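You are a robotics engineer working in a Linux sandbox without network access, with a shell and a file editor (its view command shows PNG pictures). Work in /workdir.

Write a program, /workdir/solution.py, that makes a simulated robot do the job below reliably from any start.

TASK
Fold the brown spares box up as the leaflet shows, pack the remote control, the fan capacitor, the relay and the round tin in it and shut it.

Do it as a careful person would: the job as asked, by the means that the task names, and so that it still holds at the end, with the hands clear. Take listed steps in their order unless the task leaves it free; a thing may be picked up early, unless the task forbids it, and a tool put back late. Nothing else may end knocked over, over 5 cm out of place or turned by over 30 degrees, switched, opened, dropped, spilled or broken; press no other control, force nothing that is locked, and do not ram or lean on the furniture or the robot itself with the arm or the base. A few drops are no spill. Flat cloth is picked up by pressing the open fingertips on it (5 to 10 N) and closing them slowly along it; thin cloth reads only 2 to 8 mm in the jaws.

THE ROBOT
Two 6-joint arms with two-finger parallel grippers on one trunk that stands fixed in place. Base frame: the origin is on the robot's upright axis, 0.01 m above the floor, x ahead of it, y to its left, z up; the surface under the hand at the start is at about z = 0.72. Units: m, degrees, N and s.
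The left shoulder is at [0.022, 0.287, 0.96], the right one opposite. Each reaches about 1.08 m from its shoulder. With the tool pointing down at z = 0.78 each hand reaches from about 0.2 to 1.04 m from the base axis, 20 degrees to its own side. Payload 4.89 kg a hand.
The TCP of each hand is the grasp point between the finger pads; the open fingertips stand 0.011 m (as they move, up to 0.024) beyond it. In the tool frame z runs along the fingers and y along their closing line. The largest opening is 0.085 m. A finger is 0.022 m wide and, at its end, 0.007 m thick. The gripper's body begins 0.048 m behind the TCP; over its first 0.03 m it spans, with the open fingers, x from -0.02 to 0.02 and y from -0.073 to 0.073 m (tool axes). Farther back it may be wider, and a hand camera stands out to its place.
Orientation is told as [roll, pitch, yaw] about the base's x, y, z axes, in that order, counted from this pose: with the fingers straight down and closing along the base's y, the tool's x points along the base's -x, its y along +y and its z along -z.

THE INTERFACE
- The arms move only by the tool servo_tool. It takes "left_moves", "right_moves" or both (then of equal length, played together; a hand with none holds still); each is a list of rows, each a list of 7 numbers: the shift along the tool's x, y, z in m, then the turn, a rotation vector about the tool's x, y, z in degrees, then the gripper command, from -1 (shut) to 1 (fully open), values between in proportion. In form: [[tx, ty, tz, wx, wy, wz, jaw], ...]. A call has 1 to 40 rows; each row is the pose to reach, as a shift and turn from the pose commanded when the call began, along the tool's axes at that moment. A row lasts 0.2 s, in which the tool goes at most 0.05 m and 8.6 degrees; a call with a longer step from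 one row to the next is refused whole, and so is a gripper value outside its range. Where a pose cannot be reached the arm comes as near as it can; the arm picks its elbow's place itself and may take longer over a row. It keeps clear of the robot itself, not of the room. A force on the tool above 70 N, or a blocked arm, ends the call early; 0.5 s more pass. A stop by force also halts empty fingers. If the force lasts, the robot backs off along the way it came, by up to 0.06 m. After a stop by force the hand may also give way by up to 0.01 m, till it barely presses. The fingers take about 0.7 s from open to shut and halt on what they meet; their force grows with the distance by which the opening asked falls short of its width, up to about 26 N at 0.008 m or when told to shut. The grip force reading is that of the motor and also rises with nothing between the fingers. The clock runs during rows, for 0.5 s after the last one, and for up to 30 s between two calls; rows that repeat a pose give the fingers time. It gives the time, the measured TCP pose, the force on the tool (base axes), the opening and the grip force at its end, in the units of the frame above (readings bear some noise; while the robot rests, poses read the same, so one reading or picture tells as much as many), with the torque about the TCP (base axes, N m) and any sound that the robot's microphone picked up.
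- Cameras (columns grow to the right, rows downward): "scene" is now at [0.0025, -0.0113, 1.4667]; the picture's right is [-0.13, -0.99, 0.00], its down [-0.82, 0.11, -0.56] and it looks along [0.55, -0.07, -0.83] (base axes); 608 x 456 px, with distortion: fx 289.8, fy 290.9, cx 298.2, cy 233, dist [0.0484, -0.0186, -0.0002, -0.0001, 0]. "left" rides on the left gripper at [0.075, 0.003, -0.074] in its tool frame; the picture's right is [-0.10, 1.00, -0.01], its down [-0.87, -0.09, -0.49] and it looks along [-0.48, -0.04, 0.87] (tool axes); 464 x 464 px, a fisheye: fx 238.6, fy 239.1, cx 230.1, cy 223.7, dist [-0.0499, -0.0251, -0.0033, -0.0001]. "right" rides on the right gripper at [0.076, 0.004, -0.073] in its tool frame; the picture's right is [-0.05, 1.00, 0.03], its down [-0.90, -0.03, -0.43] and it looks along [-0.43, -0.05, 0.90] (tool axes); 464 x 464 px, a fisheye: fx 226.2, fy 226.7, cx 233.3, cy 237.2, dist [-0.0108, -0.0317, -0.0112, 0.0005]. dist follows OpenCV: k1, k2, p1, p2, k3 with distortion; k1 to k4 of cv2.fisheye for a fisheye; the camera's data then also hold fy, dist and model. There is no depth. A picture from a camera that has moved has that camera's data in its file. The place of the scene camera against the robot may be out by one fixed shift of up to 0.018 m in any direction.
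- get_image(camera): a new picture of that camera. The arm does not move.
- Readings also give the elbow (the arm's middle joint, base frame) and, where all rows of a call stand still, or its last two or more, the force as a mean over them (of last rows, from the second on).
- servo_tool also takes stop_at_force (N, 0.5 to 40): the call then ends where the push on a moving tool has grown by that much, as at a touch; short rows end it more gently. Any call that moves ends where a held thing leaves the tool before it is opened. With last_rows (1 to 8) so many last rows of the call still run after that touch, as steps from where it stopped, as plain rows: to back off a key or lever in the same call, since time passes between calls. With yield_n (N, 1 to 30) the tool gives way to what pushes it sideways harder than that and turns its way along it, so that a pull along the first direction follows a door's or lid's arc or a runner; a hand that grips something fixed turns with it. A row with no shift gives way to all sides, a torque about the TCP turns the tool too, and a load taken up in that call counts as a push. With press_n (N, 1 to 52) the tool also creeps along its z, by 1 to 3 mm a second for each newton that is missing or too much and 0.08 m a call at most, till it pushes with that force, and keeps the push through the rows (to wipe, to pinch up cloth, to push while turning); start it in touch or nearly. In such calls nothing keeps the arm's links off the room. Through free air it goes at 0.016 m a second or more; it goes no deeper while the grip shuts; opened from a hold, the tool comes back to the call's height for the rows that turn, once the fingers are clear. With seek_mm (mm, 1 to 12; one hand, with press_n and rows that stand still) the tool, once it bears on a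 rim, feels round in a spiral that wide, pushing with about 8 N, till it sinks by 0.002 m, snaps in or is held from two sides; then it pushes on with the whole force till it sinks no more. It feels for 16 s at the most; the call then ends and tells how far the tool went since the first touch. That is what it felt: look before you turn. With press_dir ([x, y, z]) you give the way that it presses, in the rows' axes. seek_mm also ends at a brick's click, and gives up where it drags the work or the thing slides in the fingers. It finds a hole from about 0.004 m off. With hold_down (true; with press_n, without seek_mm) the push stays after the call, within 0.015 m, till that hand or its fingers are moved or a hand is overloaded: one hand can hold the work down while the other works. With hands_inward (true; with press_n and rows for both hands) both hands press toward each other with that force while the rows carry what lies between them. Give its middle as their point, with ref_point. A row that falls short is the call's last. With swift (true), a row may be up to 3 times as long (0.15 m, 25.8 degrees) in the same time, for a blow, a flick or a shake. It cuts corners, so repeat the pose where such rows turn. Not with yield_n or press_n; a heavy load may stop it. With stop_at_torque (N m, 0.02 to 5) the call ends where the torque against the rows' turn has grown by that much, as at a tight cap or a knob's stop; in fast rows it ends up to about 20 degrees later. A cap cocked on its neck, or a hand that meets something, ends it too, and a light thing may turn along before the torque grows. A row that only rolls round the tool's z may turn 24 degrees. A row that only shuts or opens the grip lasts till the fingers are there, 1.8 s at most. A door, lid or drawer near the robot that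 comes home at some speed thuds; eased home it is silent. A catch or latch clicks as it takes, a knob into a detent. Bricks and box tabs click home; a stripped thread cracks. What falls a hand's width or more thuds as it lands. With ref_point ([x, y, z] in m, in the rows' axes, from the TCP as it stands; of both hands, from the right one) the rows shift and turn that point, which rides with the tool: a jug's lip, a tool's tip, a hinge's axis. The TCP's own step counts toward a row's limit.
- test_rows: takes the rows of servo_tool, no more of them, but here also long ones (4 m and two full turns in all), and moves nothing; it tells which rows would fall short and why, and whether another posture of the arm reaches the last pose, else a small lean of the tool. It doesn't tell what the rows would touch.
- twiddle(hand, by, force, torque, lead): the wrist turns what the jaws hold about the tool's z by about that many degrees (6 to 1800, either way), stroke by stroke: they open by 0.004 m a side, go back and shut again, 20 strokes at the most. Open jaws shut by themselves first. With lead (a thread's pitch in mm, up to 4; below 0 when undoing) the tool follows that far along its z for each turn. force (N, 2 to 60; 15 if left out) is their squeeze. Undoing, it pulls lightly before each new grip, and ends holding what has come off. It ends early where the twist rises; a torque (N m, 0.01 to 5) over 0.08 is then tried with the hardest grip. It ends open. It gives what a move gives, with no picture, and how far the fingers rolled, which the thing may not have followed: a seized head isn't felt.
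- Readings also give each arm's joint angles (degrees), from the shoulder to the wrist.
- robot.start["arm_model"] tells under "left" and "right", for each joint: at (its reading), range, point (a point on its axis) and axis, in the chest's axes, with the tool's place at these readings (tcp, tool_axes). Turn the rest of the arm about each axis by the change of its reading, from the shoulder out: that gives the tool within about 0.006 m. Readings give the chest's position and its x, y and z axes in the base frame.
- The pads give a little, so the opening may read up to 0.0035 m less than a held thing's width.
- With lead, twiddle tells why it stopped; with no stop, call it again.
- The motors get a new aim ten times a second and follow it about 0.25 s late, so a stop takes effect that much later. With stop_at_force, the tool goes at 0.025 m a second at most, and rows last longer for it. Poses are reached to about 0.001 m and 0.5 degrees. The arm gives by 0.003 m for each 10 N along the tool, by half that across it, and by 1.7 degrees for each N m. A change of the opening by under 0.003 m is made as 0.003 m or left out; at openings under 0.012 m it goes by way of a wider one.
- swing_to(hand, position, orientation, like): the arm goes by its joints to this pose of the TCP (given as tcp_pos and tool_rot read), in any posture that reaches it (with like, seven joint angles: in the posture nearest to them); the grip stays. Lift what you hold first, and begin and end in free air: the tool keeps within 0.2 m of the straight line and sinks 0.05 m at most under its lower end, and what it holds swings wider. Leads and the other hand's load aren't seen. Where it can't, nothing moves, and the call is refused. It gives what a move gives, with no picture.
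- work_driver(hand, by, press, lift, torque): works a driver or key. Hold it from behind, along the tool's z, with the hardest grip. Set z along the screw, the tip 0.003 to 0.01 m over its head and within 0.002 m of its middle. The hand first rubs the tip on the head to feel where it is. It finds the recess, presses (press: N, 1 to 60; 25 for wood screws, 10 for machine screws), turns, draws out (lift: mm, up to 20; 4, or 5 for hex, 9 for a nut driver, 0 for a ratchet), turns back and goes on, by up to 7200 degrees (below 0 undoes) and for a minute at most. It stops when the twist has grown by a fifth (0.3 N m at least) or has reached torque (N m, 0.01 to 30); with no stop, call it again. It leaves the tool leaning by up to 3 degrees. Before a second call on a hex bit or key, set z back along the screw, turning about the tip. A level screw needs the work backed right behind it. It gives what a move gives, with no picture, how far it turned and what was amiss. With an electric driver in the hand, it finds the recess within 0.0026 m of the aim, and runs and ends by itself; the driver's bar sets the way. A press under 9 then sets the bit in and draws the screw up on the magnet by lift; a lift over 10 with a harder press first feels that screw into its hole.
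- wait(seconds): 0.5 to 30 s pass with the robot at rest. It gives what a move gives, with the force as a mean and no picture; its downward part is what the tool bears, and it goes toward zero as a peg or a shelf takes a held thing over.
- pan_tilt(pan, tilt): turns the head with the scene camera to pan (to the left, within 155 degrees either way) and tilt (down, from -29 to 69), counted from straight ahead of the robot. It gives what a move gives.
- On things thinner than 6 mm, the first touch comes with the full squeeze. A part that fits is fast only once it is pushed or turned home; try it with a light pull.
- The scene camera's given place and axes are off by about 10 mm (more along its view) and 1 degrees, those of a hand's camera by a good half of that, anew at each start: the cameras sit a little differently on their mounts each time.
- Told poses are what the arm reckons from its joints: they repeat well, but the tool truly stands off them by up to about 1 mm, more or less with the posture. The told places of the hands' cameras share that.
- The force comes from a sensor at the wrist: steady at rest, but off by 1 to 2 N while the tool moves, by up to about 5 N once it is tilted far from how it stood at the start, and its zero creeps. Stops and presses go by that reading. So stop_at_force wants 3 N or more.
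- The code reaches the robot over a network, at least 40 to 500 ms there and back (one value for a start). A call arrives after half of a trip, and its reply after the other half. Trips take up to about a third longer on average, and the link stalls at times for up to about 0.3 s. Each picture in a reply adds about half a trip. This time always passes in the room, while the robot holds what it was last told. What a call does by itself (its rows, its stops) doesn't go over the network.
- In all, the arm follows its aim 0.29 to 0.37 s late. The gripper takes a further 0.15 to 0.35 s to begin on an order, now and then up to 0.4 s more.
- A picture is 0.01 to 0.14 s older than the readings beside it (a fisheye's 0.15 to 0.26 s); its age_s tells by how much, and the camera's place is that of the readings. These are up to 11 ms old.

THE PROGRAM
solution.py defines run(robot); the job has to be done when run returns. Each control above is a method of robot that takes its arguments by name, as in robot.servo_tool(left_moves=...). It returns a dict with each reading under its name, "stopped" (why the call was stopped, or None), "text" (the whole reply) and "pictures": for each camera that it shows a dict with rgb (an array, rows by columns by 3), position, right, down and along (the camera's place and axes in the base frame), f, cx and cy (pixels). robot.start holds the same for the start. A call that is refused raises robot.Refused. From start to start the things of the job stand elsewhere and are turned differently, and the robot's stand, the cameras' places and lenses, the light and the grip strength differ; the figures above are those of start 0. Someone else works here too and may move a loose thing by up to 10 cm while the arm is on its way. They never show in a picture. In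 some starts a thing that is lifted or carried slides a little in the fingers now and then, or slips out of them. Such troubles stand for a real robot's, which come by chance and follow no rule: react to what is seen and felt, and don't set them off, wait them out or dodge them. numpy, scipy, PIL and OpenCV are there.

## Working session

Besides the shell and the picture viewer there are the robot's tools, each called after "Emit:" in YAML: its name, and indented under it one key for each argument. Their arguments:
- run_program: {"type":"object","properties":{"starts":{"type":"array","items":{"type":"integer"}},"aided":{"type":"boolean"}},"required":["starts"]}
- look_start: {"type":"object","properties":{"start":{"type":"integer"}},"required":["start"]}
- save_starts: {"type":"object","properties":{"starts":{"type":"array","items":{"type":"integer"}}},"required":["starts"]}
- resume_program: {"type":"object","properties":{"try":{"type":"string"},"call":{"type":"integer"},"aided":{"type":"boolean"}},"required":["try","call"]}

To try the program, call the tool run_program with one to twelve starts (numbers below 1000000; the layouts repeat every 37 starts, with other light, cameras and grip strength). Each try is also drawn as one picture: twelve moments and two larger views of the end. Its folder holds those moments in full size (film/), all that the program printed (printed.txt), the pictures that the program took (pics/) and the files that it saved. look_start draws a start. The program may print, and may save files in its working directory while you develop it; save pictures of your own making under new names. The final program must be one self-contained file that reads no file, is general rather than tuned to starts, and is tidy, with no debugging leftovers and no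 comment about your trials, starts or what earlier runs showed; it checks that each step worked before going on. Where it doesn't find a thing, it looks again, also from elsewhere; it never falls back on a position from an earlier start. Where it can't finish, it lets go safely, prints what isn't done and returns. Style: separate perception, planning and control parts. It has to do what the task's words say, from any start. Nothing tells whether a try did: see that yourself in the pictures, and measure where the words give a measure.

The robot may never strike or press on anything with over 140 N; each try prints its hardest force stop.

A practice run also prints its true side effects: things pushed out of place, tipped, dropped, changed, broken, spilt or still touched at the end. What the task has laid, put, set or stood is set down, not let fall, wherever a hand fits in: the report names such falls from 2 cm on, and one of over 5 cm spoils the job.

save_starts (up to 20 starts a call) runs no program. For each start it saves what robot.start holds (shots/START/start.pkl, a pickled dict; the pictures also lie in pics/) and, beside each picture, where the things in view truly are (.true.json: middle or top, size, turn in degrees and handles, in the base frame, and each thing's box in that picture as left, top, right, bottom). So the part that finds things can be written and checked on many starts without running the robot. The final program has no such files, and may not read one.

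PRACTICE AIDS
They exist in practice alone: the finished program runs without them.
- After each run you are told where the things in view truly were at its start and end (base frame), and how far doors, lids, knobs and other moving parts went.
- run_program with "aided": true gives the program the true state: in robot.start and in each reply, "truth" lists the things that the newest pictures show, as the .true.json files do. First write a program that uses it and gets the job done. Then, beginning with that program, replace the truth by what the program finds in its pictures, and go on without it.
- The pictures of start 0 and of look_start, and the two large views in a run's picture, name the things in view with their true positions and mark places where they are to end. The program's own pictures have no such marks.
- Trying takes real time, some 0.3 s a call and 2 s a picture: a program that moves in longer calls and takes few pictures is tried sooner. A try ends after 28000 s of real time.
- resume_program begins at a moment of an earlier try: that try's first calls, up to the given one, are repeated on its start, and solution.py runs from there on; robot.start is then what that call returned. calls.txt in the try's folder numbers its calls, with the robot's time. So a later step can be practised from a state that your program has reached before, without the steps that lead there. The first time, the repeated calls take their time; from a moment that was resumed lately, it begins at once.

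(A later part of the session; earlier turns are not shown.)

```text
truly, at the end (base frame, m): brown spares box middle [0.507, 0.465, 0.74], turned 16.0 degrees; remote control middle [0.495, 0.503, 0.751], turned 106.0 degrees; brown spares box inside top [0.506, 0.467, 0.742], turned 16.0 degrees; fan capacitor middle [0.516, 0.449, 0.751], turned 15.0 degrees; relay middle [0.462, 0.429, 0.752], turned -74.0 degrees; round tin middle [0.572, 0.459, 0.751], turned 150.0 degrees; blue picking tray middle [0.458, 0.17, 0.745], turned -101.0 degrees; brown spares box wall top middle [0.526, 0.399, 0.794], turned to 86.7 degrees (shut 90.0, open 0.0); brown spares box back wall middle [0.487, 0.535, 0.767], turned to 87.6 degrees (shut 90.0, open 0.0); brown spares box front wall middle [0.526, 0.396, 0.767], turned to 89.5 degrees (shut 90.0, open 0.0); brown spares box right back ear middle [0.553, 0.549, 0.767], turned to 89.5 degrees (shut 90.0, open 0.0); brown spares box inner wall middle [0.524, 0.403, 0.768], turned to 92.5 degrees (shut 90.0, open 0.0); brown spares box lid flap middle [0.523, 0.407, 0.77], turned to 87.0 degrees (shut 90.0, open 0.0); brown spares box left back ear middle [0.423, 0.512, 0.767], turned to 89.5 degrees (shut 90.0, open 0.0); blue shirt middle [0.746, 0.981, 0.786], its own corners (two of the hem, then the upper outer ends) [[0.75, 0.887, 0.746], [0.728, 0.993, 0.744], [0.871, 0.895, 0.755], [0.683, 0.915, 0.744]], the middle of its top edge [0.783, 1.09, 0.747], 12% lying open; brown spares box left side middle [0.414, 0.439, 0.767], turned to 89.3 degrees (shut 90.0, open 0.0)
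truly, parts that move: brown spares box back wall turns from 90 (shut) to 0 (open) degrees: -0 at the start, -1.6 to 90.5 on the way, 87.6 at the end; brown spares box left back ear turns from 90 (shut) to 0 (open) degrees: 0 at the start, -27.5 to 155.6 on the way, 89.5 at the end; brown spares box lid turns from 90 (shut) to 0 (open) degrees: 0 at the start, -0.7 to 92.7 on the way, 92.7 at the end; brown spares box left side turns from 90 (shut) to 0 (open) degrees: 0 at the start, 0 to 146.1 on the way, 89.3 at the end; brown spares box right back ear turns from 90 (shut) to 0 (open) degrees: 0 at the start, -27.5 to 156.6 on the way, 89.5 at the end; brown spares box left lid wing turns from 90 (shut) to 0 (open) degrees: 0 at the start, 0 to 161.6 on the way, 95.1 at the end; brown spares box right side turns from 90 (shut) to 0 (open) degrees: 0 at the start, 0 to 146.1 on the way, 89.3 at the end; brown spares box front wall turns from 90 (shut) to 0 (open) degrees: -0 at the start, -0 to 92.2 on the way, 89.5 at the end
fold up the left side: the fold isn't seen to have stayed
pack the remote control: the remote control isn't where it was

start 500042: the program ran to its end; ended at 1078 s after 499 calls; force stops 0; side effects: none; picture: runs/071_start500042/film.png
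truly, at the start (base frame, m): brown spares box middle [0.756, 0.2, 0.739], turned -48.0 degrees; remote control middle [0.555, -0.108, 0.75], turned 156.0 degrees; brown spares box inside top [0.757, 0.201, 0.74], turned -48.0 degrees; fan capacitor middle [0.532, -0.02, 0.751], turned -92.0 degrees; relay middle [0.472, -0.054, 0.751], turned -6.0 degrees; round tin middle [0.478, -0.133, 0.75], turned -175.0 degrees; blue picking tray middle [0.518, -0.092, 0.743], turned -24.0 degrees; brown spares box left front ear middle [0.601, 0.225, 0.739], turned to -0.0 degrees (shut 90.0, open 0.0); brown spares box left side middle [0.673, 0.291, 0.739], turned to 0.0 degrees (shut 90.0, open 0.0); brown spares box left back ear middle [0.745, 0.356, 0.739], turned to 0.0 degrees (shut 90.0, open 0.0); brown spares box front wall middle [0.683, 0.134, 0.739], turned to -0.0 degrees (shut 90.0, open 0.0); brown spares box wall top middle [0.661, 0.113, 0.739], turned to -0.0 degrees (shut 90.0, open 0.0); brown spares box inner wall middle [0.639, 0.094, 0.739], turned to -0.0 degrees (shut 90.0, open 0.0); brown spares box back wall middle [0.828, 0.266, 0.739], turned to -0.0 degrees (shut 90.0, open 0.0); brown spares box left lid wing middle [0.824, 0.414, 0.739], turned to 0.0 degrees (shut 90.0, open 0.0); brown spares box right front ear middle [0.767, 0.043, 0.739], turned to -0.0 degrees (shut 90.0, open 0.0)
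truly, at the end (base frame, m): brown spares box middle [0.756, 0.196, 0.739], turned -3.0 degrees; remote control middle [0.758, 0.233, 0.75], turned 88.0 degrees; brown spares box inside top [0.756, 0.197, 0.74], turned -3.0 degrees; fan capacitor middle [0.757, 0.179, 0.751], turned -3.0 degrees; relay middle [0.7, 0.176, 0.75], turned -93.0 degrees; round tin middle [0.818, 0.17, 0.75], turned -147.0 degrees; blue picking tray middle [0.518, -0.092, 0.743], turned -24.0 degrees; brown spares box right back ear middle [0.827, 0.261, 0.766], turned to 89.5 degrees (shut 90.0, open 0.0); brown spares box back wall middle [0.76, 0.268, 0.765], turned to 87.6 degrees (shut 90.0, open 0.0); brown spares box left side middle [0.659, 0.2, 0.765], turned to 89.2 degrees (shut 90.0, open 0.0); brown spares box left lid wing middle [0.664, 0.204, 0.772], turned to 89.5 degrees (shut 90.0, open 0.0); brown spares box right lid wing middle [0.847, 0.195, 0.772], turned to 92.3 degrees (shut 90.0, open 0.0); brown spares box lid middle [0.757, 0.203, 0.792], turned to 91.8 degrees (shut 90.0, open 0.0); brown spares box right side middle [0.853, 0.191, 0.765], turned to 89.2 degrees (shut 90.0, open 0.0); brown spares box left back ear middle [0.692, 0.267, 0.766], turned to 89.5 degrees (shut 90.0, open 0.0); brown spares box wall top middle [0.753, 0.127, 0.792], turned to 81.7 degrees (shut 90.0, open 0.0)
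truly, parts that move: brown spares box left front ear turns from 90 (shut) to 0 (open) degrees: -0 at the start, -25.2 to 144.4 on the way, 89.6 at the end; brown spares box left side turns from 90 (shut) to 0 (open) degrees: 0 at the start, 0 to 145.2 on the way, 89.2 at the end; brown spares box left back ear turns from 90 (shut) to 0 (open) degrees: 0 at the start, -25.1 to 160.6 on the way, 89.5 at the end; brown spares box front wall turns from 90 (shut) to 0 (open) degrees: -0 at the start, -0 to 92.8 on the way, 89.5 at the end; brown spares box wall top turns from 90 (shut) to 0 (open) degrees: -0 at the start, -0 to 89.8 on the way, 81.7 at the end; brown spares box inner wall turns from 90 (shut) to 0 (open) degrees: -0 at the start, -0 to 121.3 on the way, 97.4 at the end; brown spares box back wall turns from 90 (shut) to 0 (open) degrees: -0 at the start, -1.6 to 90.5 on the way, 87.6 at the end; brown spares box left lid wing turns from 90 (shut) to 0 (open) degrees: 0 at the start, -0.2 to 152.9 on the way, 89.5 at the end

start 148: the program ran to its end; ended at 1231 s after 496 calls; force stops 0; side effects: none; picture: runs/071_start148/film.png
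truly, at the start (base frame, m): brown spares box middle [0.591, 0.076, 0.722], turned -42.0 degrees; remote control middle [0.401, -0.284, 0.734], turned 19.0 degrees; brown spares box inside top [0.592, 0.077, 0.723], turned -42.0 degrees; fan capacitor middle [0.484, -0.319, 0.734], turned 119.0 degrees; relay middle [0.481, -0.221, 0.735], turned 114.0 degrees; round tin middle [0.435, -0.167, 0.734], turned -117.0 degrees; blue picking tray middle [0.443, -0.261, 0.726], turned -160.0 degrees; brown spares box back wall middle [0.657, 0.149, 0.722], turned to -0.0 degrees (shut 90.0, open 0.0); brown spares box lid middle [0.719, 0.218, 0.722], turned to -0.0 degrees (shut 90.0, open 0.0); brown spares box left back ear middle [0.565, 0.231, 0.722], turned to 0.0 degrees (shut 90.0, open 0.0); brown spares box left lid wing middle [0.638, 0.295, 0.722], turned to 0.0 degrees (shut 90.0, open 0.0); brown spares box left side middle [0.499, 0.158, 0.722], turned to -0.0 degrees (shut 90.0, open 0.0); brown spares box right back ear middle [0.747, 0.066, 0.722], turned to 0.0 degrees (shut 90.0, open 0.0); brown spares box lid flap middle [0.778, 0.283, 0.722], turned to 0.0 degrees (shut 90.0, open 0.0); brown spares box right lid wing middle [0.804, 0.145, 0.722], turned to 0.0 degrees (shut 90.0, open 0.0); brown spares box right side middle [0.682, -0.007, 0.722], turned to 0.0 degrees (shut 90.0, open 0.0)
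truly, at the end (base frame, m): brown spares box middle [0.619, 0.075, 0.722], turned -13.0 degrees; remote control middle [0.628, 0.109, 0.733], turned 77.0 degrees; brown spares box inside top [0.619, 0.076, 0.723], turned -13.0 degrees; fan capacitor middle [0.616, 0.046, 0.733], turned 167.0 degrees; relay middle [0.553, 0.067, 0.734], turned 77.0 degrees; round tin middle [0.675, 0.038, 0.733], turned -98.0 degrees; blue picking tray middle [0.443, -0.261, 0.726], turned -160.0 degrees; brown spares box right back ear middle [0.7, 0.126, 0.749], turned to 89.5 degrees (shut 90.0, open 0.0); brown spares box back wall middle [0.635, 0.145, 0.749], turned to 87.6 degrees (shut 90.0, open 0.0); brown spares box left back ear middle [0.569, 0.157, 0.749], turned to 89.5 degrees (shut 90.0, open 0.0); brown spares box wall top middle [0.603, 0.008, 0.776], turned to 82.0 degrees (shut 90.0, open 0.0); brown spares box left side middle [0.524, 0.097, 0.749], turned to 89.2 degrees (shut 90.0, open 0.0); brown spares box left lid wing middle [0.531, 0.099, 0.756], turned to 93.7 degrees (shut 90.0, open 0.0); brown spares box lid middle [0.62, 0.082, 0.776], turned to 91.6 degrees (shut 90.0, open 0.0); brown spares box right lid wing middle [0.708, 0.057, 0.756], turned to 91.9 degrees (shut 90.0, open 0.0); brown spares box front wall middle [0.602, 0.005, 0.749], turned to 89.5 degrees (shut 90.0, open 0.0)
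truly, parts that move: brown spares box back wall turns from 90 (shut) to 0 (open) degrees: -0 at the start, -1.6 to 90.5 on the way, 87.6 at the end; brown spares box lid turns from 90 (shut) to 0 (open) degrees: -0 at the start, -0.9 to 91.6 on the way, 91.6 at the end; brown spares box left back ear turns from 90 (shut) to 0 (open) degrees: 0 at the start, -26.8 to 159.4 on the way, 89.5 at the end; brown spares box left lid wing turns from 90 (shut) to 0 (open) degrees: 0 at the start, 0 to 159.9 on the way, 93.7 at the end; brown spares box left side turns from 90 (shut) to 0 (open) degrees: -0 at the start, -0 to 145.8 on the way, 89.2 at the end; brown spares box right back ear turns from 90 (shut) to 0 (open) degrees: 0 at the start, -25.7 to 157.1 on the way, 89.5 at the end; brown spares box lid flap turns from 90 (shut) to 0 (open) degrees: 0 at the start, -0.2 to 111.4 on the way, 88 at the end; brown spares box right lid wing turns from 90 (shut) to 0 (open) degrees: 0 at the start, 0 to 157.6 on the way, 91.9 at the end

start 152: the program ran to its end; ended at 1388 s after 544 calls; force stops 0; side effects: none; picture: runs/071_start152/film.png
truly, at the start (base frame, m): brown spares box middle [0.845, 0.256, 0.732], turned -2.0 degrees; remote control middle [0.591, -0.082, 0.742], turned -65.0 degrees; brown spares box inside top [0.845, 0.258, 0.733], turned -2.0 degrees; fan capacitor middle [0.677, -0.112, 0.743], turned 88.0 degrees; relay middle [0.63, -0.158, 0.745], turned -71.0 degrees; round tin middle [0.566, -0.177, 0.742], turned -74.0 degrees; blue picking tray middle [0.61, -0.111, 0.736], turned 108.0 degrees; brown spares box left front ear middle [0.718, 0.163, 0.732], turned to -0.0 degrees (shut 90.0, open 0.0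); brown spares box left side middle [0.721, 0.26, 0.732], turned to 0.0 degrees (shut 90.0, open 0.0); brown spares box left back ear middle [0.725, 0.358, 0.732], turned to 0.0 degrees (shut 90.0, open 0.0); brown spares box front wall middle [0.841, 0.158, 0.732], turned to -0.0 degrees (shut 90.0, open 0.0); brown spares box wall top middle [0.84, 0.128, 0.732], turned to -0.0 degrees (shut 90.0, open 0.0); brown spares box inner wall middle [0.839, 0.098, 0.732], turned to -0.0 degrees (shut 90.0, open 0.0)
truly, at the end (base frame, m): brown spares box middle [0.824, 0.215, 0.732], turned 14.0 degrees; remote control middle [0.817, 0.251, 0.742], turned -76.0 degrees; brown spares box inside top [0.824, 0.217, 0.733], turned 14.0 degrees; fan capacitor middle [0.832, 0.192, 0.743], turned -168.0 degrees; relay middle [0.777, 0.178, 0.744], turned -76.0 degrees; round tin middle [0.888, 0.207, 0.742], turned -46.0 degrees; blue picking tray middle [0.61, -0.111, 0.736], turned 108.0 degrees; brown spares box wall top middle [0.84, 0.148, 0.785], turned to 84.6 degrees (shut 90.0, open 0.0); brown spares box front wall middle [0.841, 0.145, 0.758], turned to 89.5 degrees (shut 90.0, open 0.0); brown spares box inner wall middle [0.839, 0.152, 0.759], turned to 94.6 degrees (shut 90.0, open 0.0); brown spares box lid flap middle [0.838, 0.156, 0.762], turned to 87.0 degrees (shut 90.0, open 0.0); brown spares box left side middle [0.73, 0.192, 0.758], turned to 89.5 degrees (shut 90.0, open 0.0); brown spares box left lid wing middle [0.735, 0.197, 0.764], turned to 93.3 degrees (shut 90.0, open 0.0); brown spares box lid middle [0.822, 0.222, 0.784], turned to 92.7 degrees (shut 90.0, open 0.0); brown spares box back wall middle [0.807, 0.286, 0.758], turned to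 87.6 degrees (shut 90.0, open 0.0); brown spares box right back ear middle [0.873, 0.298, 0.758], turned to 89.5 degrees (shut 90.0, open 0.0)
truly, parts that move: brown spares box left front ear turns from 90 (shut) to 0 (open) degrees: -0 at the start, -24.5 to 146 on the way, 89.6 at the end; brown spares box left side turns from 90 (shut) to 0 (open) degrees: 0 at the start, 0 to 145 on the way, 89.5 at the end; brown spares box left back ear turns from 90 (shut) to 0 (open) degrees: 0 at the start, -24.5 to 160.8 on the way, 89.5 at the end; brown spares box front wall turns from 90 (shut) to 0 (open) degrees: -0 at the start, -0 to 92.8 on the way, 89.5 at the end; brown spares box wall top turns from 90 (shut) to 0 (open) degrees: -0 at the start, -0 to 92.5 on the way, 84.6 at the end; brown spares box inner wall turns from 90 (shut) to 0 (open) degrees: -0 at the start, -0 to 121.1 on the way, 94.6 at the end; brown spares box right front ear turns from 90 (shut) to 0 (open) degrees: -0 at the start, -22.5 to 142.9 on the way, 89.6 at the end; brown spares box back wall turns from 90 (shut) to 0 (open) degrees: -0 at the start, -1.5 to 90.5 on the way, 87.6 at the end

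start 159: the program ran to its end; ended at 1467 s after 601 calls; force stops 0; side effects: none; picture: runs/071_start159/film.png
truly, at the start (base frame, m): brown spares box middle [0.444, 0.523, 0.735], turned 15.0 degrees; remote control middle [0.447, 0.033, 0.747], turned 129.0 degrees; brown spares box inside top [0.444, 0.524, 0.737], turned 15.0 degrees; fan capacitor middle [0.459, 0.177, 0.748], turned -68.0 degrees; relay middle [0.399, 0.119, 0.749], turned 44.0 degrees; round tin middle [0.34, 0.107, 0.746], turned 94.0 degrees; brown spares box left side middle [0.325, 0.49, 0.735], turned to 0.0 degrees (shut 90.0, open 0.0); brown spares box back wall middle [0.418, 0.617, 0.735], turned to -0.0 degrees (shut 90.0, open 0.0); brown spares box left back ear middle [0.3, 0.584, 0.735], turned to 0.0 degrees (shut 90.0, open 0.0); brown spares box front wall middle [0.47, 0.428, 0.735], turned to -0.0 degrees (shut 90.0, open 0.0); brown spares box left front ear middle [0.351, 0.396, 0.735], turned to -0.0 degrees (shut 90.0, open 0.0); blue picking tray middle [0.425, 0.091, 0.739], turned -54.0 degrees; brown spares box wall top middle [0.478, 0.399, 0.735], turned to -0.0 degrees (shut 90.0, open 0.0); brown spares box inner wall middle [0.486, 0.371, 0.735], turned to 0.0 degrees (shut 90.0, open 0.0); brown spares box right side middle [0.563, 0.555, 0.735], turned to 0.0 degrees (shut 90.0, open 0.0); brown spares box lid middle [0.394, 0.707, 0.735], turned to 0.0 degrees (shut 90.0, open 0.0)
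truly, at the end (base frame, m): brown spares box middle [0.45, 0.503, 0.735], turned 31.0 degrees; remote control middle [0.432, 0.535, 0.746], turned -60.0 degrees; brown spares box inside top [0.449, 0.505, 0.737], turned 31.0 degrees; fan capacitor middle [0.461, 0.491, 0.747], turned 31.0 degrees; relay middle [0.405, 0.451, 0.749], turned 120.0 degrees; round tin middle [0.514, 0.515, 0.746], turned 169.0 degrees; blue picking tray middle [0.425, 0.091, 0.739], turned -54.0 degrees; brown spares box wall top middle [0.485, 0.444, 0.789], turned to 85.5 degrees (shut 90.0, open 0.0); brown spares box front wall middle [0.486, 0.441, 0.762], turned to 89.5 degrees (shut 90.0, open 0.0); brown spares box inner wall middle [0.483, 0.448, 0.763], turned to 93.7 degrees (shut 90.0, open 0.0); brown spares box lid flap middle [0.48, 0.451, 0.764], turned to 86.4 degrees (shut 90.0, open 0.0); brown spares box back wall middle [0.413, 0.566, 0.762], turned to 87.7 degrees (shut 90.0, open 0.0); brown spares box left side middle [0.366, 0.454, 0.762], turned to 89.7 degrees (shut 90.0, open 0.0); brown spares box left lid wing middle [0.369, 0.46, 0.767], turned to 93.0 degrees (shut 90.0, open 0.0); brown spares box right back ear middle [0.473, 0.596, 0.762], turned to 89.5 degrees (shut 90.0, open 0.0); brown spares box left back ear middle [0.357, 0.528, 0.762], turned to 89.5 degrees (shut 90.0, open 0.0)
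truly, parts that move: brown spares box left side turns from 90 (shut) to 0 (open) degrees: 0 at the start, 0 to 144.6 on the way, 89.7 at the end; brown spares box back wall turns from 90 (shut) to 0 (open) degrees: -0 at the start, -1.6 to 90.6 on the way, 87.7 at the end; brown spares box left back ear turns from 90 (shut) to 0 (open) degrees: 0 at the start, -23.4 to 159.3 on the way, 89.5 at the end; brown spares box front wall turns from 90 (shut) to 0 (open) degrees: -0 at the start, -0 to 91.3 on the way, 89.5 at the end; brown spares box left front ear turns from 90 (shut) to 0 (open) degrees: -0 at the start, -23.4 to 146 on the way, 89.6 at the end; brown spares box wall top turns from 90 (shut) to 0 (open) degrees: -0 at the start, -0 to 90.7 on the way, 85.5 at the end; brown spares box inner wall turns from 90 (shut) to 0 (open) degrees: 0 at the start, 0 to 120.5 on the way, 93.7 at the end; brown spares box right side turns from 90 (shut) to 0 (open) degrees: 0 at the start, 0 to 146.6 on the way, 89.5 at the end

start 164: the program ran to its end; ended at 1144 s after 512 calls; force stops 0; side effects: none; picture: runs/071_start164/film.png
truly, at the start (base frame, m): brown spares box middle [0.762, 0.037, 0.737], turned -56.0 degrees; remote control middle [0.639, -0.313, 0.748], turned 63.0 degrees; brown spares box inside top [0.763, 0.038, 0.739], turned -56.0 degrees; fan capacitor middle [0.715, -0.286, 0.749], turned -174.0 degrees; relay middle [0.634, -0.248, 0.751], turned -98.0 degrees; round tin middle [0.57, -0.241, 0.749], turned 150.0 degrees; brown spares box left side middle [0.694, 0.14, 0.737], turned to 0.0 degrees (shut 90.0, open 0.0); brown spares box left front ear middle [0.613, 0.086, 0.737], turned to -0.0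 degrees (shut 90.0, open 0.0); brown spares box left back ear middle [0.775, 0.194, 0.737], turned to 0.0 degrees (shut 90.0, open 0.0); brown spares box front wall middle [0.68, -0.017, 0.737], turned to -0.0 degrees (shut 90.0, open 0.0); brown spares box wall top middle [0.655, -0.033, 0.737], turned to -0.0 degrees (shut 90.0, open 0.0); brown spares box inner wall middle [0.631, -0.05, 0.737], turned to 0.0 degrees (shut 90.0, open 0.0); brown spares box back wall middle [0.844, 0.092, 0.737], turned to -0.0 degrees (shut 90.0, open 0.0); brown spares box left lid wing middle [0.862, 0.238, 0.737], turned to 0.0 degrees (shut 90.0, open 0.0); brown spares box lid middle [0.921, 0.143, 0.737], turned to 0.0 degrees (shut 90.0, open 0.0); brown spares box right side middle [0.83, -0.065, 0.737], turned to 0.0 degrees (shut 90.0, open 0.0)
truly, at the end (base frame, m): brown spares box middle [0.759, 0.036, 0.737], turned 18.0 degrees; remote control middle [0.749, 0.07, 0.747], turned 108.0 degrees; brown spares box inside top [0.758, 0.037, 0.739], turned 18.0 degrees; fan capacitor middle [0.772, 0.01, 0.748], turned -162.0 degrees; relay middle [0.713, -0.003, 0.75], turned -72.0 degrees; round tin middle [0.824, 0.033, 0.748], turned 171.0 degrees; brown spares box right back ear middle [0.802, 0.122, 0.764], turned to 89.5 degrees (shut 90.0, open 0.0); brown spares box right lid wing middle [0.844, 0.068, 0.77], turned to 92.8 degrees (shut 90.0, open 0.0); brown spares box right side middle [0.851, 0.066, 0.764], turned to 89.3 degrees (shut 90.0, open 0.0); brown spares box left lid wing middle [0.671, 0.011, 0.77], turned to 90.9 degrees (shut 90.0, open 0.0); brown spares box left side middle [0.667, 0.006, 0.764], turned to 89.3 degrees (shut 90.0, open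 0.0); brown spares box back wall middle [0.736, 0.105, 0.764], turned to 87.6 degrees (shut 90.0, open 0.0); brown spares box lid middle [0.757, 0.042, 0.79], turned to 92.7 degrees (shut 90.0, open 0.0); blue picking tray middle [0.639, -0.286, 0.742], turned -107.0 degrees; brown spares box left back ear middle [0.674, 0.08, 0.764], turned to 89.5 degrees (shut 90.0, open 0.0); brown spares box wall top middle [0.78, -0.029, 0.791], turned to 83.1 degrees (shut 90.0, open 0.0)
truly, parts that move: brown spares box left side turns from 90 (shut) to 0 (open) degrees: 0 at the start, 0 to 143.8 on the way, 89.3 at the end; brown spares box left front ear turns from 90 (shut) to 0 (open) degrees: -0 at the start, -21.4 to 147.5 on the way, 89.6 at the end; brown spares box left back ear turns from 90 (shut) to 0 (open) degrees: 0 at the start, -21.3 to 159.6 on the way, 89.5 at the end; brown spares box front wall turns from 90 (shut) to 0 (open) degrees: -0 at the start, -0 to 92.9 on the way, 89.5 at the end; brown spares box wall top turns from 90 (shut) to 0 (open) degrees: -0 at the start, -0 to 89.5 on the way, 83.1 at the end; brown spares box inner wall turns from 90 (shut) to 0 (open) degrees: 0 at the start, 0 to 121.2 on the way, 96.1 at the end; brown spares box back wall turns from 90 (shut) to 0 (open) degrees: -0 at the start, -1.5 to 90.5 on the way, 87.6 at the end; brown spares box left lid wing turns from 90 (shut) to 0 (open) degrees: 0 at the start, 0 to 155 on the way, 90.9 at the end
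pack the round tin: the item slipped out of the fingers

start 166: the program ran to its end; ended at 1589 s after 673 calls; force stops 0; side effects: none; picture: runs/071_start166/film.png
truly, at the start (base frame, m): brown spares box middle [0.371, 0.468, 0.733], turned -19.0 degrees; remote control middle [0.437, 0.073, 0.744], turned 128.0 degrees; brown spares box inside top [0.372, 0.47, 0.735], turned -19.0 degrees; fan capacitor middle [0.436, 0.168, 0.746], turned -117.0 degrees; relay middle [0.38, 0.129, 0.747], turned 130.0 degrees; round tin middle [0.329, 0.095, 0.745], turned -54.0 degrees; brown spares box right side middle [0.488, 0.428, 0.733], turned to 0.0 degrees (shut 90.0, open 0.0); brown spares box back wall middle [0.403, 0.561, 0.733], turned to -0.0 degrees (shut 90.0, open 0.0); brown spares box right back ear middle [0.519, 0.52, 0.733], turned to 0.0 degrees (shut 90.0, open 0.0); brown spares box front wall middle [0.339, 0.375, 0.733], turned to -0.0 degrees (shut 90.0, open 0.0); brown spares box right front ear middle [0.456, 0.336, 0.733], turned to -0.0 degrees (shut 90.0, open 0.0); brown spares box lid middle [0.434, 0.649, 0.733], turned to 0.0 degrees (shut 90.0, open 0.0); brown spares box wall top middle [0.329, 0.347, 0.733], turned to -0.0 degrees (shut 90.0, open 0.0); brown spares box right lid wing middle [0.541, 0.615, 0.733], turned to 0.0 degrees (shut 90.0, open 0.0); blue picking tray middle [0.418, 0.115, 0.738], turned -41.0 degrees; brown spares box left side middle [0.255, 0.508, 0.733], turned to 0.0 degrees (shut 90.0, open 0.0)
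truly, at the end (base frame, m): brown spares box middle [0.419, 0.47, 0.733], turned 26.0 degrees; remote control middle [0.402, 0.501, 0.743], turned -64.0 degrees; brown spares box inside top [0.419, 0.472, 0.735], turned 26.0 degrees; fan capacitor middle [0.435, 0.445, 0.744], turned -154.0 degrees; relay middle [0.373, 0.423, 0.745], turned 116.0 degrees; round tin middle [0.484, 0.477, 0.744], turned 2.0 degrees; blue shirt middle [0.576, 1.044, 0.779], its own corners (two of the hem, then the upper outer ends) [[0.59, 0.951, 0.739], [0.557, 1.054, 0.737], [0.71, 0.971, 0.748], [0.521, 0.972, 0.737]], the middle of its top edge [0.602, 1.156, 0.741], 12% lying open; washing basket middle [0.598, 1.054, 0.777], turned 3.0 degrees; brown spares box right back ear middle [0.45, 0.561, 0.76], turned to 89.5 degrees (shut 90.0, open 0.0); brown spares box back wall middle [0.387, 0.535, 0.76], turned to 87.6 degrees (shut 90.0, open 0.0); brown spares box right lid wing middle [0.499, 0.513, 0.767], turned to 93.9 degrees (shut 90.0, open 0.0); brown spares box right side middle [0.506, 0.512, 0.76], turned to 89.2 degrees (shut 90.0, open 0.0); brown spares box lid middle [0.416, 0.477, 0.787], turned to 91.8 degrees (shut 90.0, open 0.0); brown spares box left back ear middle [0.329, 0.502, 0.76], turned to 89.4 degrees (shut 90.0, open 0.0); blue picking tray middle [0.419, 0.116, 0.738], turned -41.0 degrees
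truly, parts that move: brown spares box right side turns from 90 (shut) to 0 (open) degrees: 0 at the start, 0 to 144.4 on the way, 89.2 at the end; brown spares box back wall turns from 90 (shut) to 0 (open) degrees: -0 at the start, -1.4 to 90.5 on the way, 87.6 at the end; brown spares box right back ear turns from 90 (shut) to 0 (open) degrees: 0 at the start, -22.7 to 155.7 on the way, 89.5 at the end; brown spares box front wall turns from 90 (shut) to 0 (open) degrees: -0 at the start, -0 to 91.9 on the way, 89.5 at the end; brown spares box right front ear turns from 90 (shut) to 0 (open) degrees: -0 at the start, -22.8 to 146.4 on the way, 89.6 at the end; brown spares box lid turns from 90 (shut) to 0 (open) degrees: 0 at the start, -1.1 to 91.8 on the way, 91.8 at the end; brown spares box wall top turns from 90 (shut) to 0 (open) degrees: -0 at the start, -0.4 to 97 on the way, 87.8 at the end; brown spares box right lid wing turns from 90 (shut) to 0 (open) degrees: 0 at the start, 0 to 160.1 on the way, 93.9 at the end
fold up the right side: stopped in row 8 (right hand): the arm was blocked (forearm on something outside); the commanded pose is now the measured one
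fold in the left front ear: a pose was out of reach
fold in the left front ear: a pose was out of reach
```

```bash
cd /workdir && ./L 071_start12 8 9 | cut -c1-190 | head -52; echo; ./L 071_start500001 17 | cut -c1-190 | tail -14; echo; ./L 071_start166 0 3 | grep -B3 -A3 -E "!!" | cut -c1-250
```

```text
STEP 8 fold in the left back ear call=258 t=561/909
  259 L(-147.2 8.3 144.8)w85.1F(2.7 0.1 1.3) 
  260 L(-126.9 100.6 79.1) 
  261 L(-127.9 101.0 30.7) 
  262 L(-127.9 101.0 30.8) 
  263 L(-68.5 37.0 30.6) LBE=159 
  264 seconds=4 
  265 L(-65.0 99.2 31.2) Fr(-1.7 -1.4 23.5) LBE=92 moved(1.1 1.5 0.0) 
  266 L(-65.0 99.4 80.1) 
  267 L(-89.6 4.8 134.4)w85.1 
 LOOK23 err(-0.1 1.2 -0.3 0.2) IW=90/92 LBE:93.0
 END True err(-0.1 1.2 -0.3 0.2) IW=90/92
STEP 9 fold up the back wall call=269 t=587/958
  270 L(-89.6 4.8 134.4)w85.1 
  271 L(-111.6 288.5 81.1)F(3.6 0.6 2.0) 
  272 L(-110.8 287.9 21.7)F(2.9 0.5 2.0) 
  273 R(-1.4 -68.5 6.9)w9.1F(1.2 0.7 3.5) press_n=2 
  274 R(-0.9 -68.5 7.3)w9.1 moved(-1.7 -2.1 0.3) tilt8 
  275 L(-107.0 290.7 13.1)F(3.7 0.6 1.7) tilt8 
  276 L(-63.9 279.3 13.0)F(3.0 0.3 1.6) tilt8 
  277 R(-1.1 -68.2 7.0)w9.1 LID=5 
  278 R(-1.4 -68.2 6.9)w9.1F(-1.8 -2.8 11.0) press_n=12.0 
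  279 R(-1.2 -68.2 6.8)w9.1F(-3.1 -4.9 23.7) press_n=25 
  280 L(-64.2 57.7 206.0)F(2.7 2.0 1.7) LID=10 FL=2 
  281 seconds=5 moved(1.7 1.8 -0.0) 
  282 L(-65.8 250.5 104.6)F(3.8 0.0 1.6) LID=0 
  283 L(-114.5 263.1 104.6)F(3.2 0.8 1.6) 
  284 L(-113.9 263.1 104.0)F(3.5 1.0 1.7) 
  285 L(-16.3 81.3 240.6)w84.7 Fr(-1.0 0.5 4.0) BW=34 moved(5.3 -1.2 -1.2) !! stopped in row 10 (right hand): the force on the tool passed its limit at 93 N (the readings are from after the 
PRINT fold up the back wall: stopped in row 10 (right hand): the force on the tool passed its limit at 93 N (the readings are from after the stop); the commanded pose is now the measured one
  286 R(-4.1 -68.3 2.3)w9.1 press_n=2 
  287 R(-4.3 -68.8 2.3)w30.0 WT=88 
  288 R(-3.7 -68.6 16.8)w30.0 
  289 L(-18.5 79.9 241.6)w84.7 
  290 L(-93.8 332.1 263.1) 
  291 L(-97.7 345.6 265.5) 
  292 R(-3.3 -69.2 78.0)w30.0 
  293 R(-4.6 -66.4 78.3)w30.0 
  294 R(-4.1 -67.1 7.4)w30.0 
  295 R(-4.2 -67.2 7.4)w30.0 
  296 R(-4.5 -68.4 6.5)w9.1 IW=93 moved(-0.2 2.5 0.9) 
  297 R(-4.4 -68.3 6.3)w9.1F(-1.5 -2.2 11.1) press_n=12.0 
  298 R(-4.5 -68.5 6.3)w9.1F(-4.8 -6.0 25.9) press_n=25 
  299 L(-88.8 346.5 266.0) 
  300 L(-65.2 131.9 275.6)w85.1 
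 LOOK24 err(-0.4 1.5 -0.3 -0.0) WT=90/87 IW=90/93 RBE=92/90
  303 L(-65.3 132.0 275.5)w85.1 
  304 L(-109.5 288.7 79.4)F(3.6 1.0 1.7) 
  305 L(-110.1 289.8 21.9)F(3.1 0.7 2.2) 
  306 R(-4.3 -68.3 6.2)w9.1 press_n=2 
  307 R(-4.7 -68.8 6.8)w9.1 tilt8 
  308 L(-108.4 290.1 13.1)F(3.5 -0.0 1.9) tilt8 

  585 L(0.6 37.3 54.6)w80.7F(-1.9 2.1 4.8) R(-0.3 -66.7 66.8)w70.6 LBE=91 LID=79 FL=94 
  586 R(-1.3 -113.2 39.7)w69.8 control(4.5 35.2 12.2)89/0 capacitor(5.2 -18.1 12.2)-1/0 tin(60.7 -26.6 11.2)91/0 
  587 L(0.7 36.5 44.6)w80.7F(-1.7 -1.1 3.6) LBE=89 RBE=89 LID=86 FL=92 
  588 L(0.8 36.1 38.6)w80.3F(-1.2 -0.7 2.8) LID=90 FL=89 
  590 L(0.3 48.4 77.8)w80.0 
  591 L(0.3 48.1 83.1)w80.0 
  592 L(36.4 374.0 268.0) 
  593 R(-0.8 -112.9 82.2)w69.8 
  594 R(52.3 -118.4 138.8)w85.0F(-2.7 0.6 0.2) 
 LOOK56 err(1.6 -0.8 2.0 -0.3) WT=90/81 IW=90/98 LBE=95/89 LID=88/90 LW=93/95 LID:88.3
 END True err(1.6 -0.8 2.0 -0.3) WT=90/81 IW=90/98 LBE=95/89 LID=88/90 LW=93/95
ALL DONE t=1309/1821
  597 R(52.3 -118.4 138.8)w85.0F(-2.7 0.8 0.4) 
  598 R(-152.6 -343.7 267.6) 

  43 L(-73.5 244.7 140.5)w84.8 
 LOOK9 err(0.2 1.0 1.0 0.2) 
  46 L(-73.5 244.8 140.6)w84.8F(-1.1 -0.3 2.6) 
  47 L(125.2 12.0 80.8) !! the right forearm leant on something, up to 5 N
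  48 L(125.3 10.9 10.8) 
  49 L(125.3 11.0 10.9) 
  50 L(124.8 11.2 1.7)F(-2.5 -0.7 4.3) 
  52 L(125.3 11.1 8.6) 
  53 L(166.6 11.0 2.8) 
  54 L(160.4 10.5 0.8)F(14.0 -1.2 -0.2) RS=2 
  55 L(157.2 10.1 16.9)F(18.0 2.6 1.5) RS=19 moved(-1.6 1.6 1.0) !! the right forearm leant on something, up to 8 N
  56 L(168.7 7.6 2.9) RS=5 !! the right forearm leant on something, up to 6 N
  57 L(159.9 7.6 0.3)F(11.1 -2.3 0.5) !! the right forearm leant on something, up to 8 N
  58 L(153.8 7.5 21.1)F(14.4 2.6 2.7) RS=29 relay(115.0 -319.9 15.2)148/0 !! the right forearm leant on something, up to 37 N / hardest press of base, trunk or arm so far: 37 N
  59 L(169.0 6.1 3.3) RS=11 !! the right forearm leant on something, up to 54 N / hardest press of base, trunk or arm so far: 54 N
  60 L(161.0 5.6 -0.6) Fr(-2.6 -9.6 26.2) !! the right forearm leant on something, up to 83 N / hardest press of base, trunk or arm so far: 83 N / stopped in row 8 (right hand): the arm was blocked (forearm on something outside); the commanded pose i
PRINT fold up the right side: stopped in row 8 (right hand): the arm was blocked (forearm on something outside); the commanded pose is now the measured one
  61 L(161.7 4.9 3.2) Fr(0.6 -0.8 -0.3) !! the right forearm leant on something, up to 79 N / hardest press of base, trunk or arm so far: 83 N
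  62 L(161.6 4.9 2.9)w7.9 !! hardest press of base, trunk or arm so far: 83 N
  63 L(162.0 4.9 62.4)w7.9 !! hardest press of base, trunk or arm so far: 83 N
  64 R(-0.4 -42.6 14.2) press_n=2 relay(115.5 -317.5 15.2)148/0 !! the right forearm leant on something, up to 38 N / hardest press of base, trunk or arm so far: 83 N
  65 R(-0.7 -44.5 21.2) !! the right forearm leant on something, up to 51 N / hardest press of base, trunk or arm so far: 83 N
  66 L(162.2 5.3 81.1)w7.9 !! hardest press of base, trunk or arm so far: 83 N
  67 L(-69.1 368.5 266.8) !! hardest press of base, trunk or arm so far: 83 N
  68 R(-0.7 -45.9 73.4) !! hardest press of base, trunk or arm so far: 83 N
  69 R(2.0 -47.9 73.9) !! hardest press of base, trunk or arm so far: 83 N
  70 R(1.1 -47.0 16.4) !! hardest press of base, trunk or arm so far: 83 N
  71 R(1.2 -47.0 16.6) !! hardest press of base, trunk or arm so far: 83 N
  72 R(1.3 -47.2 9.9)F(-0.3 -3.7 12.8) press_n=12.0 moved(-0.8 1.6 0.3) !! hardest press of base, trunk or arm so far: 83 N
  73 R(1.2 -47.4 9.9)F(-2.1 -9.5 47.5) press_n=48 !! hardest press of base, trunk or arm so far: 83 N
  74 L(-70.8 367.8 266.5) !! hardest press of base, trunk or arm so far: 83 N
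  75 L(-66.8 244.9 141.3)w85.2F(-1.8 -0.8 3.2) !! hardest press of base, trunk or arm so far: 83 N
  76 seconds=0.5 !! hardest press of base, trunk or arm so far: 83 N
 LOOK10 err(-0.2 1.1 1.0 0.3) RS=21/11
  78 L(-66.8 244.9 141.4)w85.2F(-2.1 -0.7 3.2) !! hardest press of base, trunk or arm so far: 83 N
  79 L(161.9 11.7 82.0) !! hardest press of base, trunk or arm so far: 83 N
  80 L(161.5 12.1 12.9) !! hardest press of base, trunk or arm so far: 83 N
  81 L(160.5 12.6 5.4) !! hardest press of base, trunk or arm so far: 83 N
  82 L(158.7 11.7 7.2)F(23.0 3.7 4.8) RS=14 !! hardest press of base, trunk or arm so far: 83 N
  83 L(134.7 10.1 24.4)F(5.0 0.8 2.2) RS=61 moved(-2.6 0.8 0.7) !! hardest press of base, trunk or arm so far: 83 N
  84 L(69.5 10.2 31.1)F(11.4 -0.6 4.9) RS=143 RFE=-16 RBE=-16 !! hardest press of base, trunk or arm so far: 83 N
  85 seconds=10 RS=144 RFE=-23 RBE=-23 !! hardest press of base, trunk or arm so far: 83 N
  86 L(129.0 9.2 35.3) RS=86 RFE=-10 RBE=-10 !! hardest press of base, trunk or arm so far: 83 N
  87 L(128.9 9.4 81.2) !! hardest press of base, trunk or arm so far: 83 N
  88 L(113.3 65.0 125.2)w85.2 !! hardest press of base, trunk or arm so far: 83 N
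  89 seconds=0.5 !! hardest press of base, trunk or arm so far: 83 N
 LOOK11 err(-1.6 -0.1 1.0 -0.1)  RS:85.6
 END True err(-1.6 -0.1 1.0 -0.1) 
STEP 2 fold up the left side call=90 t=200/379
  91 R(1.7 -47.0 10.8)F(-1.3 -0.9 3.0) press_n=2 !! hardest press of base, trunk or arm so far: 83 N
  92 R(2.2 -47.0 24.2) !! hardest press of base, trunk or arm so far: 83 N
  93 L(112.7 64.0 124.2)w85.2 !! hardest press of base, trunk or arm so far: 83 N
  94 L(-65.1 365.9 268.4) !! hardest press of base, trunk or arm so far: 83 N
  95 R(2.5 -47.3 78.9) !! hardest press of base, trunk or arm so far: 83 N
  96 R(90.5 -3.7 79.3)w30.0 !! hardest press of base, trunk or arm so far: 83 N
  97 R(94.5 -1.0 79.5)w30.0 !! hardest press of base, trunk or arm so far: 83 N
  98 R(94.6 -1.0 12.8)w30.0 !! hardest press of base, trunk or arm so far: 83 N
  99 R(94.5 -1.1 12.8)w30.0 !! hardest press of base, trunk or arm so far: 83 N
  100 R(96.1 -1.2 12.2)w2.9 RS=90 !! hardest press of base, trunk or arm so far: 83 N
  101 R(96.6 -1.1 12.0)w2.9 moved(5.7 16.0 -31.8) !! hardest press of base, trunk or arm so far: 83 N
  102 R(96.6 -1.4 12.6)w30.0 RS=86 !! hardest press of base, trunk or arm so far: 83 N
  103 R(96.5 -1.4 28.3)w30.0 !! hardest press of base, trunk or arm so far: 83 N
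  104 R(96.5 -1.6 80.4)w30.0 !! hardest press of base, trunk or arm so far: 83 N
  105 R(35.7 -7.7 100.0) !! hardest press of base, trunk or arm so far: 83 N
  106 R(-0.0 -45.9 80.2) !! hardest press of base, trunk or arm so far: 83 N
  107 R(-0.3 -46.5 16.2) !! hardest press of base, trunk or arm so far: 83 N
  108 R(-0.3 -46.5 16.4) !! hardest press of base, trunk or arm so far: 83 N
  109 R(-0.4 -46.3 10.2)F(1.6 -3.4 12.6) press_n=12.0 !! hardest press of base, trunk or arm so far: 83 N
  110 R(-0.2 -46.5 10.1)F(3.9 -9.1 47.3) press_n=48 !! hardest press of base, trunk or arm so far: 83 N
  111 L(-243.9 261.0 268.2) !! hardest press of base, trunk or arm so far: 83 N
  112 L(-110.8 169.1 188.1)w84.8 !! hardest press of base, trunk or arm so far: 83 N
  113 seconds=0.5 !! hardest press of base, trunk or arm so far: 83 N
 LOOK12 err(1.2 1.0 1.0 0.4) 
  115 L(-110.9 169.2 188.1)w84.8 !! hardest press of base, trunk or arm so far: 83 N
  116 L(-124.7 30.8 81.3) !! hardest press of base, trunk or arm so far: 83 N
  117 L(-124.0 29.9 11.8) !! hardest press of base, trunk or arm so far: 83 N
  118 L(-124.0 29.9 11.9) !! hardest press of base, trunk or arm so far: 83 N
  119 L(-124.2 30.2 2.4)F(-0.7 0.1 5.8) !! hardest press of base, trunk or arm so far: 83 N
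  120 seconds=0.5 !! hardest press of base, trunk or arm so far: 83 N
  121 L(-123.9 29.6 8.9) !! hardest press of base, trunk or arm so far: 83 N
  122 L(-165.5 29.8 3.3) !! hardest press of base, trunk or arm so far: 83 N
  123 L(-160.0 29.4 0.2)F(-18.6 1.4 0.6) !! hardest press of base, trunk or arm so far: 83 N
  124 L(-157.3 29.0 16.6)F(-23.4 4.5 3.1) LS=18 moved(2.2 1.0 -0.8) !! hardest press of base, trunk or arm so far: 83 N
  125 L(-167.7 26.2 3.2) LS=4 !! hardest press of base, trunk or arm so far: 83 N
  126 L(-160.2 26.3 0.1)F(-12.3 -2.7 1.7) !! hardest press of base, trunk or arm so far: 83 N
  127 L(-154.9 25.2 20.7)F(-18.0 -0.1 5.2) LS=28 !! hardest press of base, trunk or arm so far: 83 N
  128 L(-169.5 23.8 3.5) LS=10 !! hardest press of base, trunk or arm so far: 83 N
  129 L(-159.4 24.7 -0.2)F(-8.5 -1.2 1.3) !! hardest press of base, trunk or arm so far: 83 N
  130 L(-134.3 24.5 39.0)F(-3.5 -0.2 0.0) LS=61 !! hardest press of base, trunk or arm so far: 83 N
  131 L(-71.0 26.8 28.7)F(-13.8 -4.0 7.7) LS=144 LFE=-19 LBE=-19 !! hardest press of base, trunk or arm so far: 83 N
  132 Fl(-8.2 -1.3 5.8) seconds=10 LS=146 LFE=-28 LBE=-28 moved(1.2 0.8 -0.9) !! hardest press of base, trunk or arm so far: 83 N
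  133 L(-129.8 23.5 32.9) LS=87 LFE=-13 LBE=-13 !! hardest press of base, trunk or arm so far: 83 N
  134 L(-129.4 22.8 80.2) Fr(6.4 -3.7 48.3) !! hardest press of base, trunk or arm so far: 83 N
  135 L(-72.5 112.5 122.7)w85.2 !! hardest press of base, trunk or arm so far: 83 N
  136 seconds=0.5 !! hardest press of base, trunk or arm so far: 83 N
 LOOK13 err(-0.0 -0.2 1.0 0.1)  LS:86.8
 END True err(-0.0 -0.2 1.0 0.1) 
STEP 3 fold in the right front ear call=137 t=326/600
  138 R(-1.3 -46.8 10.6) press_n=2 !! hardest press of base, trunk or arm so far: 83 N
  139 R(-1.5 -47.6 23.9) !! hardest press of base, trunk or arm so far: 83 N
  140 L(-71.5 113.5 123.1)w85.2 !! hardest press of base, trunk or arm so far: 83 N
  141 L(-252.5 253.8 268.2) !! hardest press of base, trunk or arm so far: 83 N
  142 R(-1.4 -48.4 79.2) !! hardest press of base, trunk or arm so far: 83 N
  143 R(92.7 -2.5 78.8)w30.0 !! hardest press of base, trunk or arm so far: 83 N
  144 R(96.5 -0.1 79.3)w30.0 !! hardest press of base, trunk or arm so far: 83 N
  145 R(97.6 -0.7 13.4)w30.0 !! hardest press of base, trunk or arm so far: 83 N
  146 R(97.6 -0.7 13.6)w30.0 !! hardest press of base, trunk or arm so far: 83 N
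  147 R(96.6 -0.1 12.6)w2.9 RS=90 !! hardest press of base, trunk or arm so far: 83 N
  148 R(96.4 0.2 12.8)w2.9 moved(-3.6 -2.8 16.3) !! hardest press of base, trunk or arm so far: 83 N
  149 R(96.3 -0.1 13.4)w30.0 RS=86 !! hardest press of base, trunk or arm so far: 83 N
  150 R(96.3 -0.3 28.3)w30.0 !! hardest press of base, trunk or arm so far: 83 N
  151 R(96.1 -0.7 81.1)w30.0 !! hardest press of base, trunk or arm so far: 83 N
  152 R(74.2 -572.2 265.0) !! hardest press of base, trunk or arm so far: 83 N
  153 L(-168.9 315.6 268.1) !! hardest press of base, trunk or arm so far: 83 N
  154 L(-1.0 43.8 81.6) !! hardest press of base, trunk or arm so far: 83 N
  155 L(-0.4 44.8 12.1)F(-0.6 -0.7 2.7) !! hardest press of base, trunk or arm so far: 83 N
  156 L(-0.3 44.8 12.2) !! hardest press of base, trunk or arm so far: 83 N
  157 L(-0.3 45.1 6.6)F(-0.6 -1.8 11.6) press_n=12.0 !! hardest press of base, trunk or arm so far: 83 N
  158 L(-0.2 45.0 6.4)F(0.5 -5.3 32.7) press_n=30 !! hardest press of base, trunk or arm so far: 83 N
  159 R(75.1 -572.8 265.0) !! hardest press of base, trunk or arm so far: 83 N
  160 R(121.3 -115.9 161.2)w85.2 !! hardest press of base, trunk or arm so far: 83 N
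  161 seconds=0.5 !! hardest press of base, trunk or arm so far: 83 N
 LOOK14 err(0.5 -1.7 1.0 -0.2) 
  163 R(121.1 -115.9 161.3)w85.2 !! hardest press of base, trunk or arm so far: 83 N
  164 R(131.3 -97.1 81.1) !! hardest press of base, trunk or arm so far: 83 N
  165 R(131.3 -97.1 13.8) !! hardest press of base, trunk or arm so far: 83 N
  166 R(131.3 -97.1 13.9) !! hardest press of base, trunk or arm so far: 83 N
  167 R(68.4 -41.4 17.8) RS=81 RFE=146 !! hardest press of base, trunk or arm so far: 83 N
  168 seconds=4 !! hardest press of base, trunk or arm so far: 83 N
  169 R(67.0 -97.9 17.8) RFE=85 !! hardest press of base, trunk or arm so far: 83 N
  170 R(67.0 -98.0 80.4) !! hardest press of base, trunk or arm so far: 83 N
  171 R(120.1 -24.1 125.2)w85.2 !! hardest press of base, trunk or arm so far: 83 N
  172 seconds=0.5 !! hardest press of base, trunk or arm so far: 83 N
 LOOK15 err(0.2 -0.7 1.0 0.0)  RFE:85.5
 END True err(0.2 -0.7 1.0 0.0) 
```

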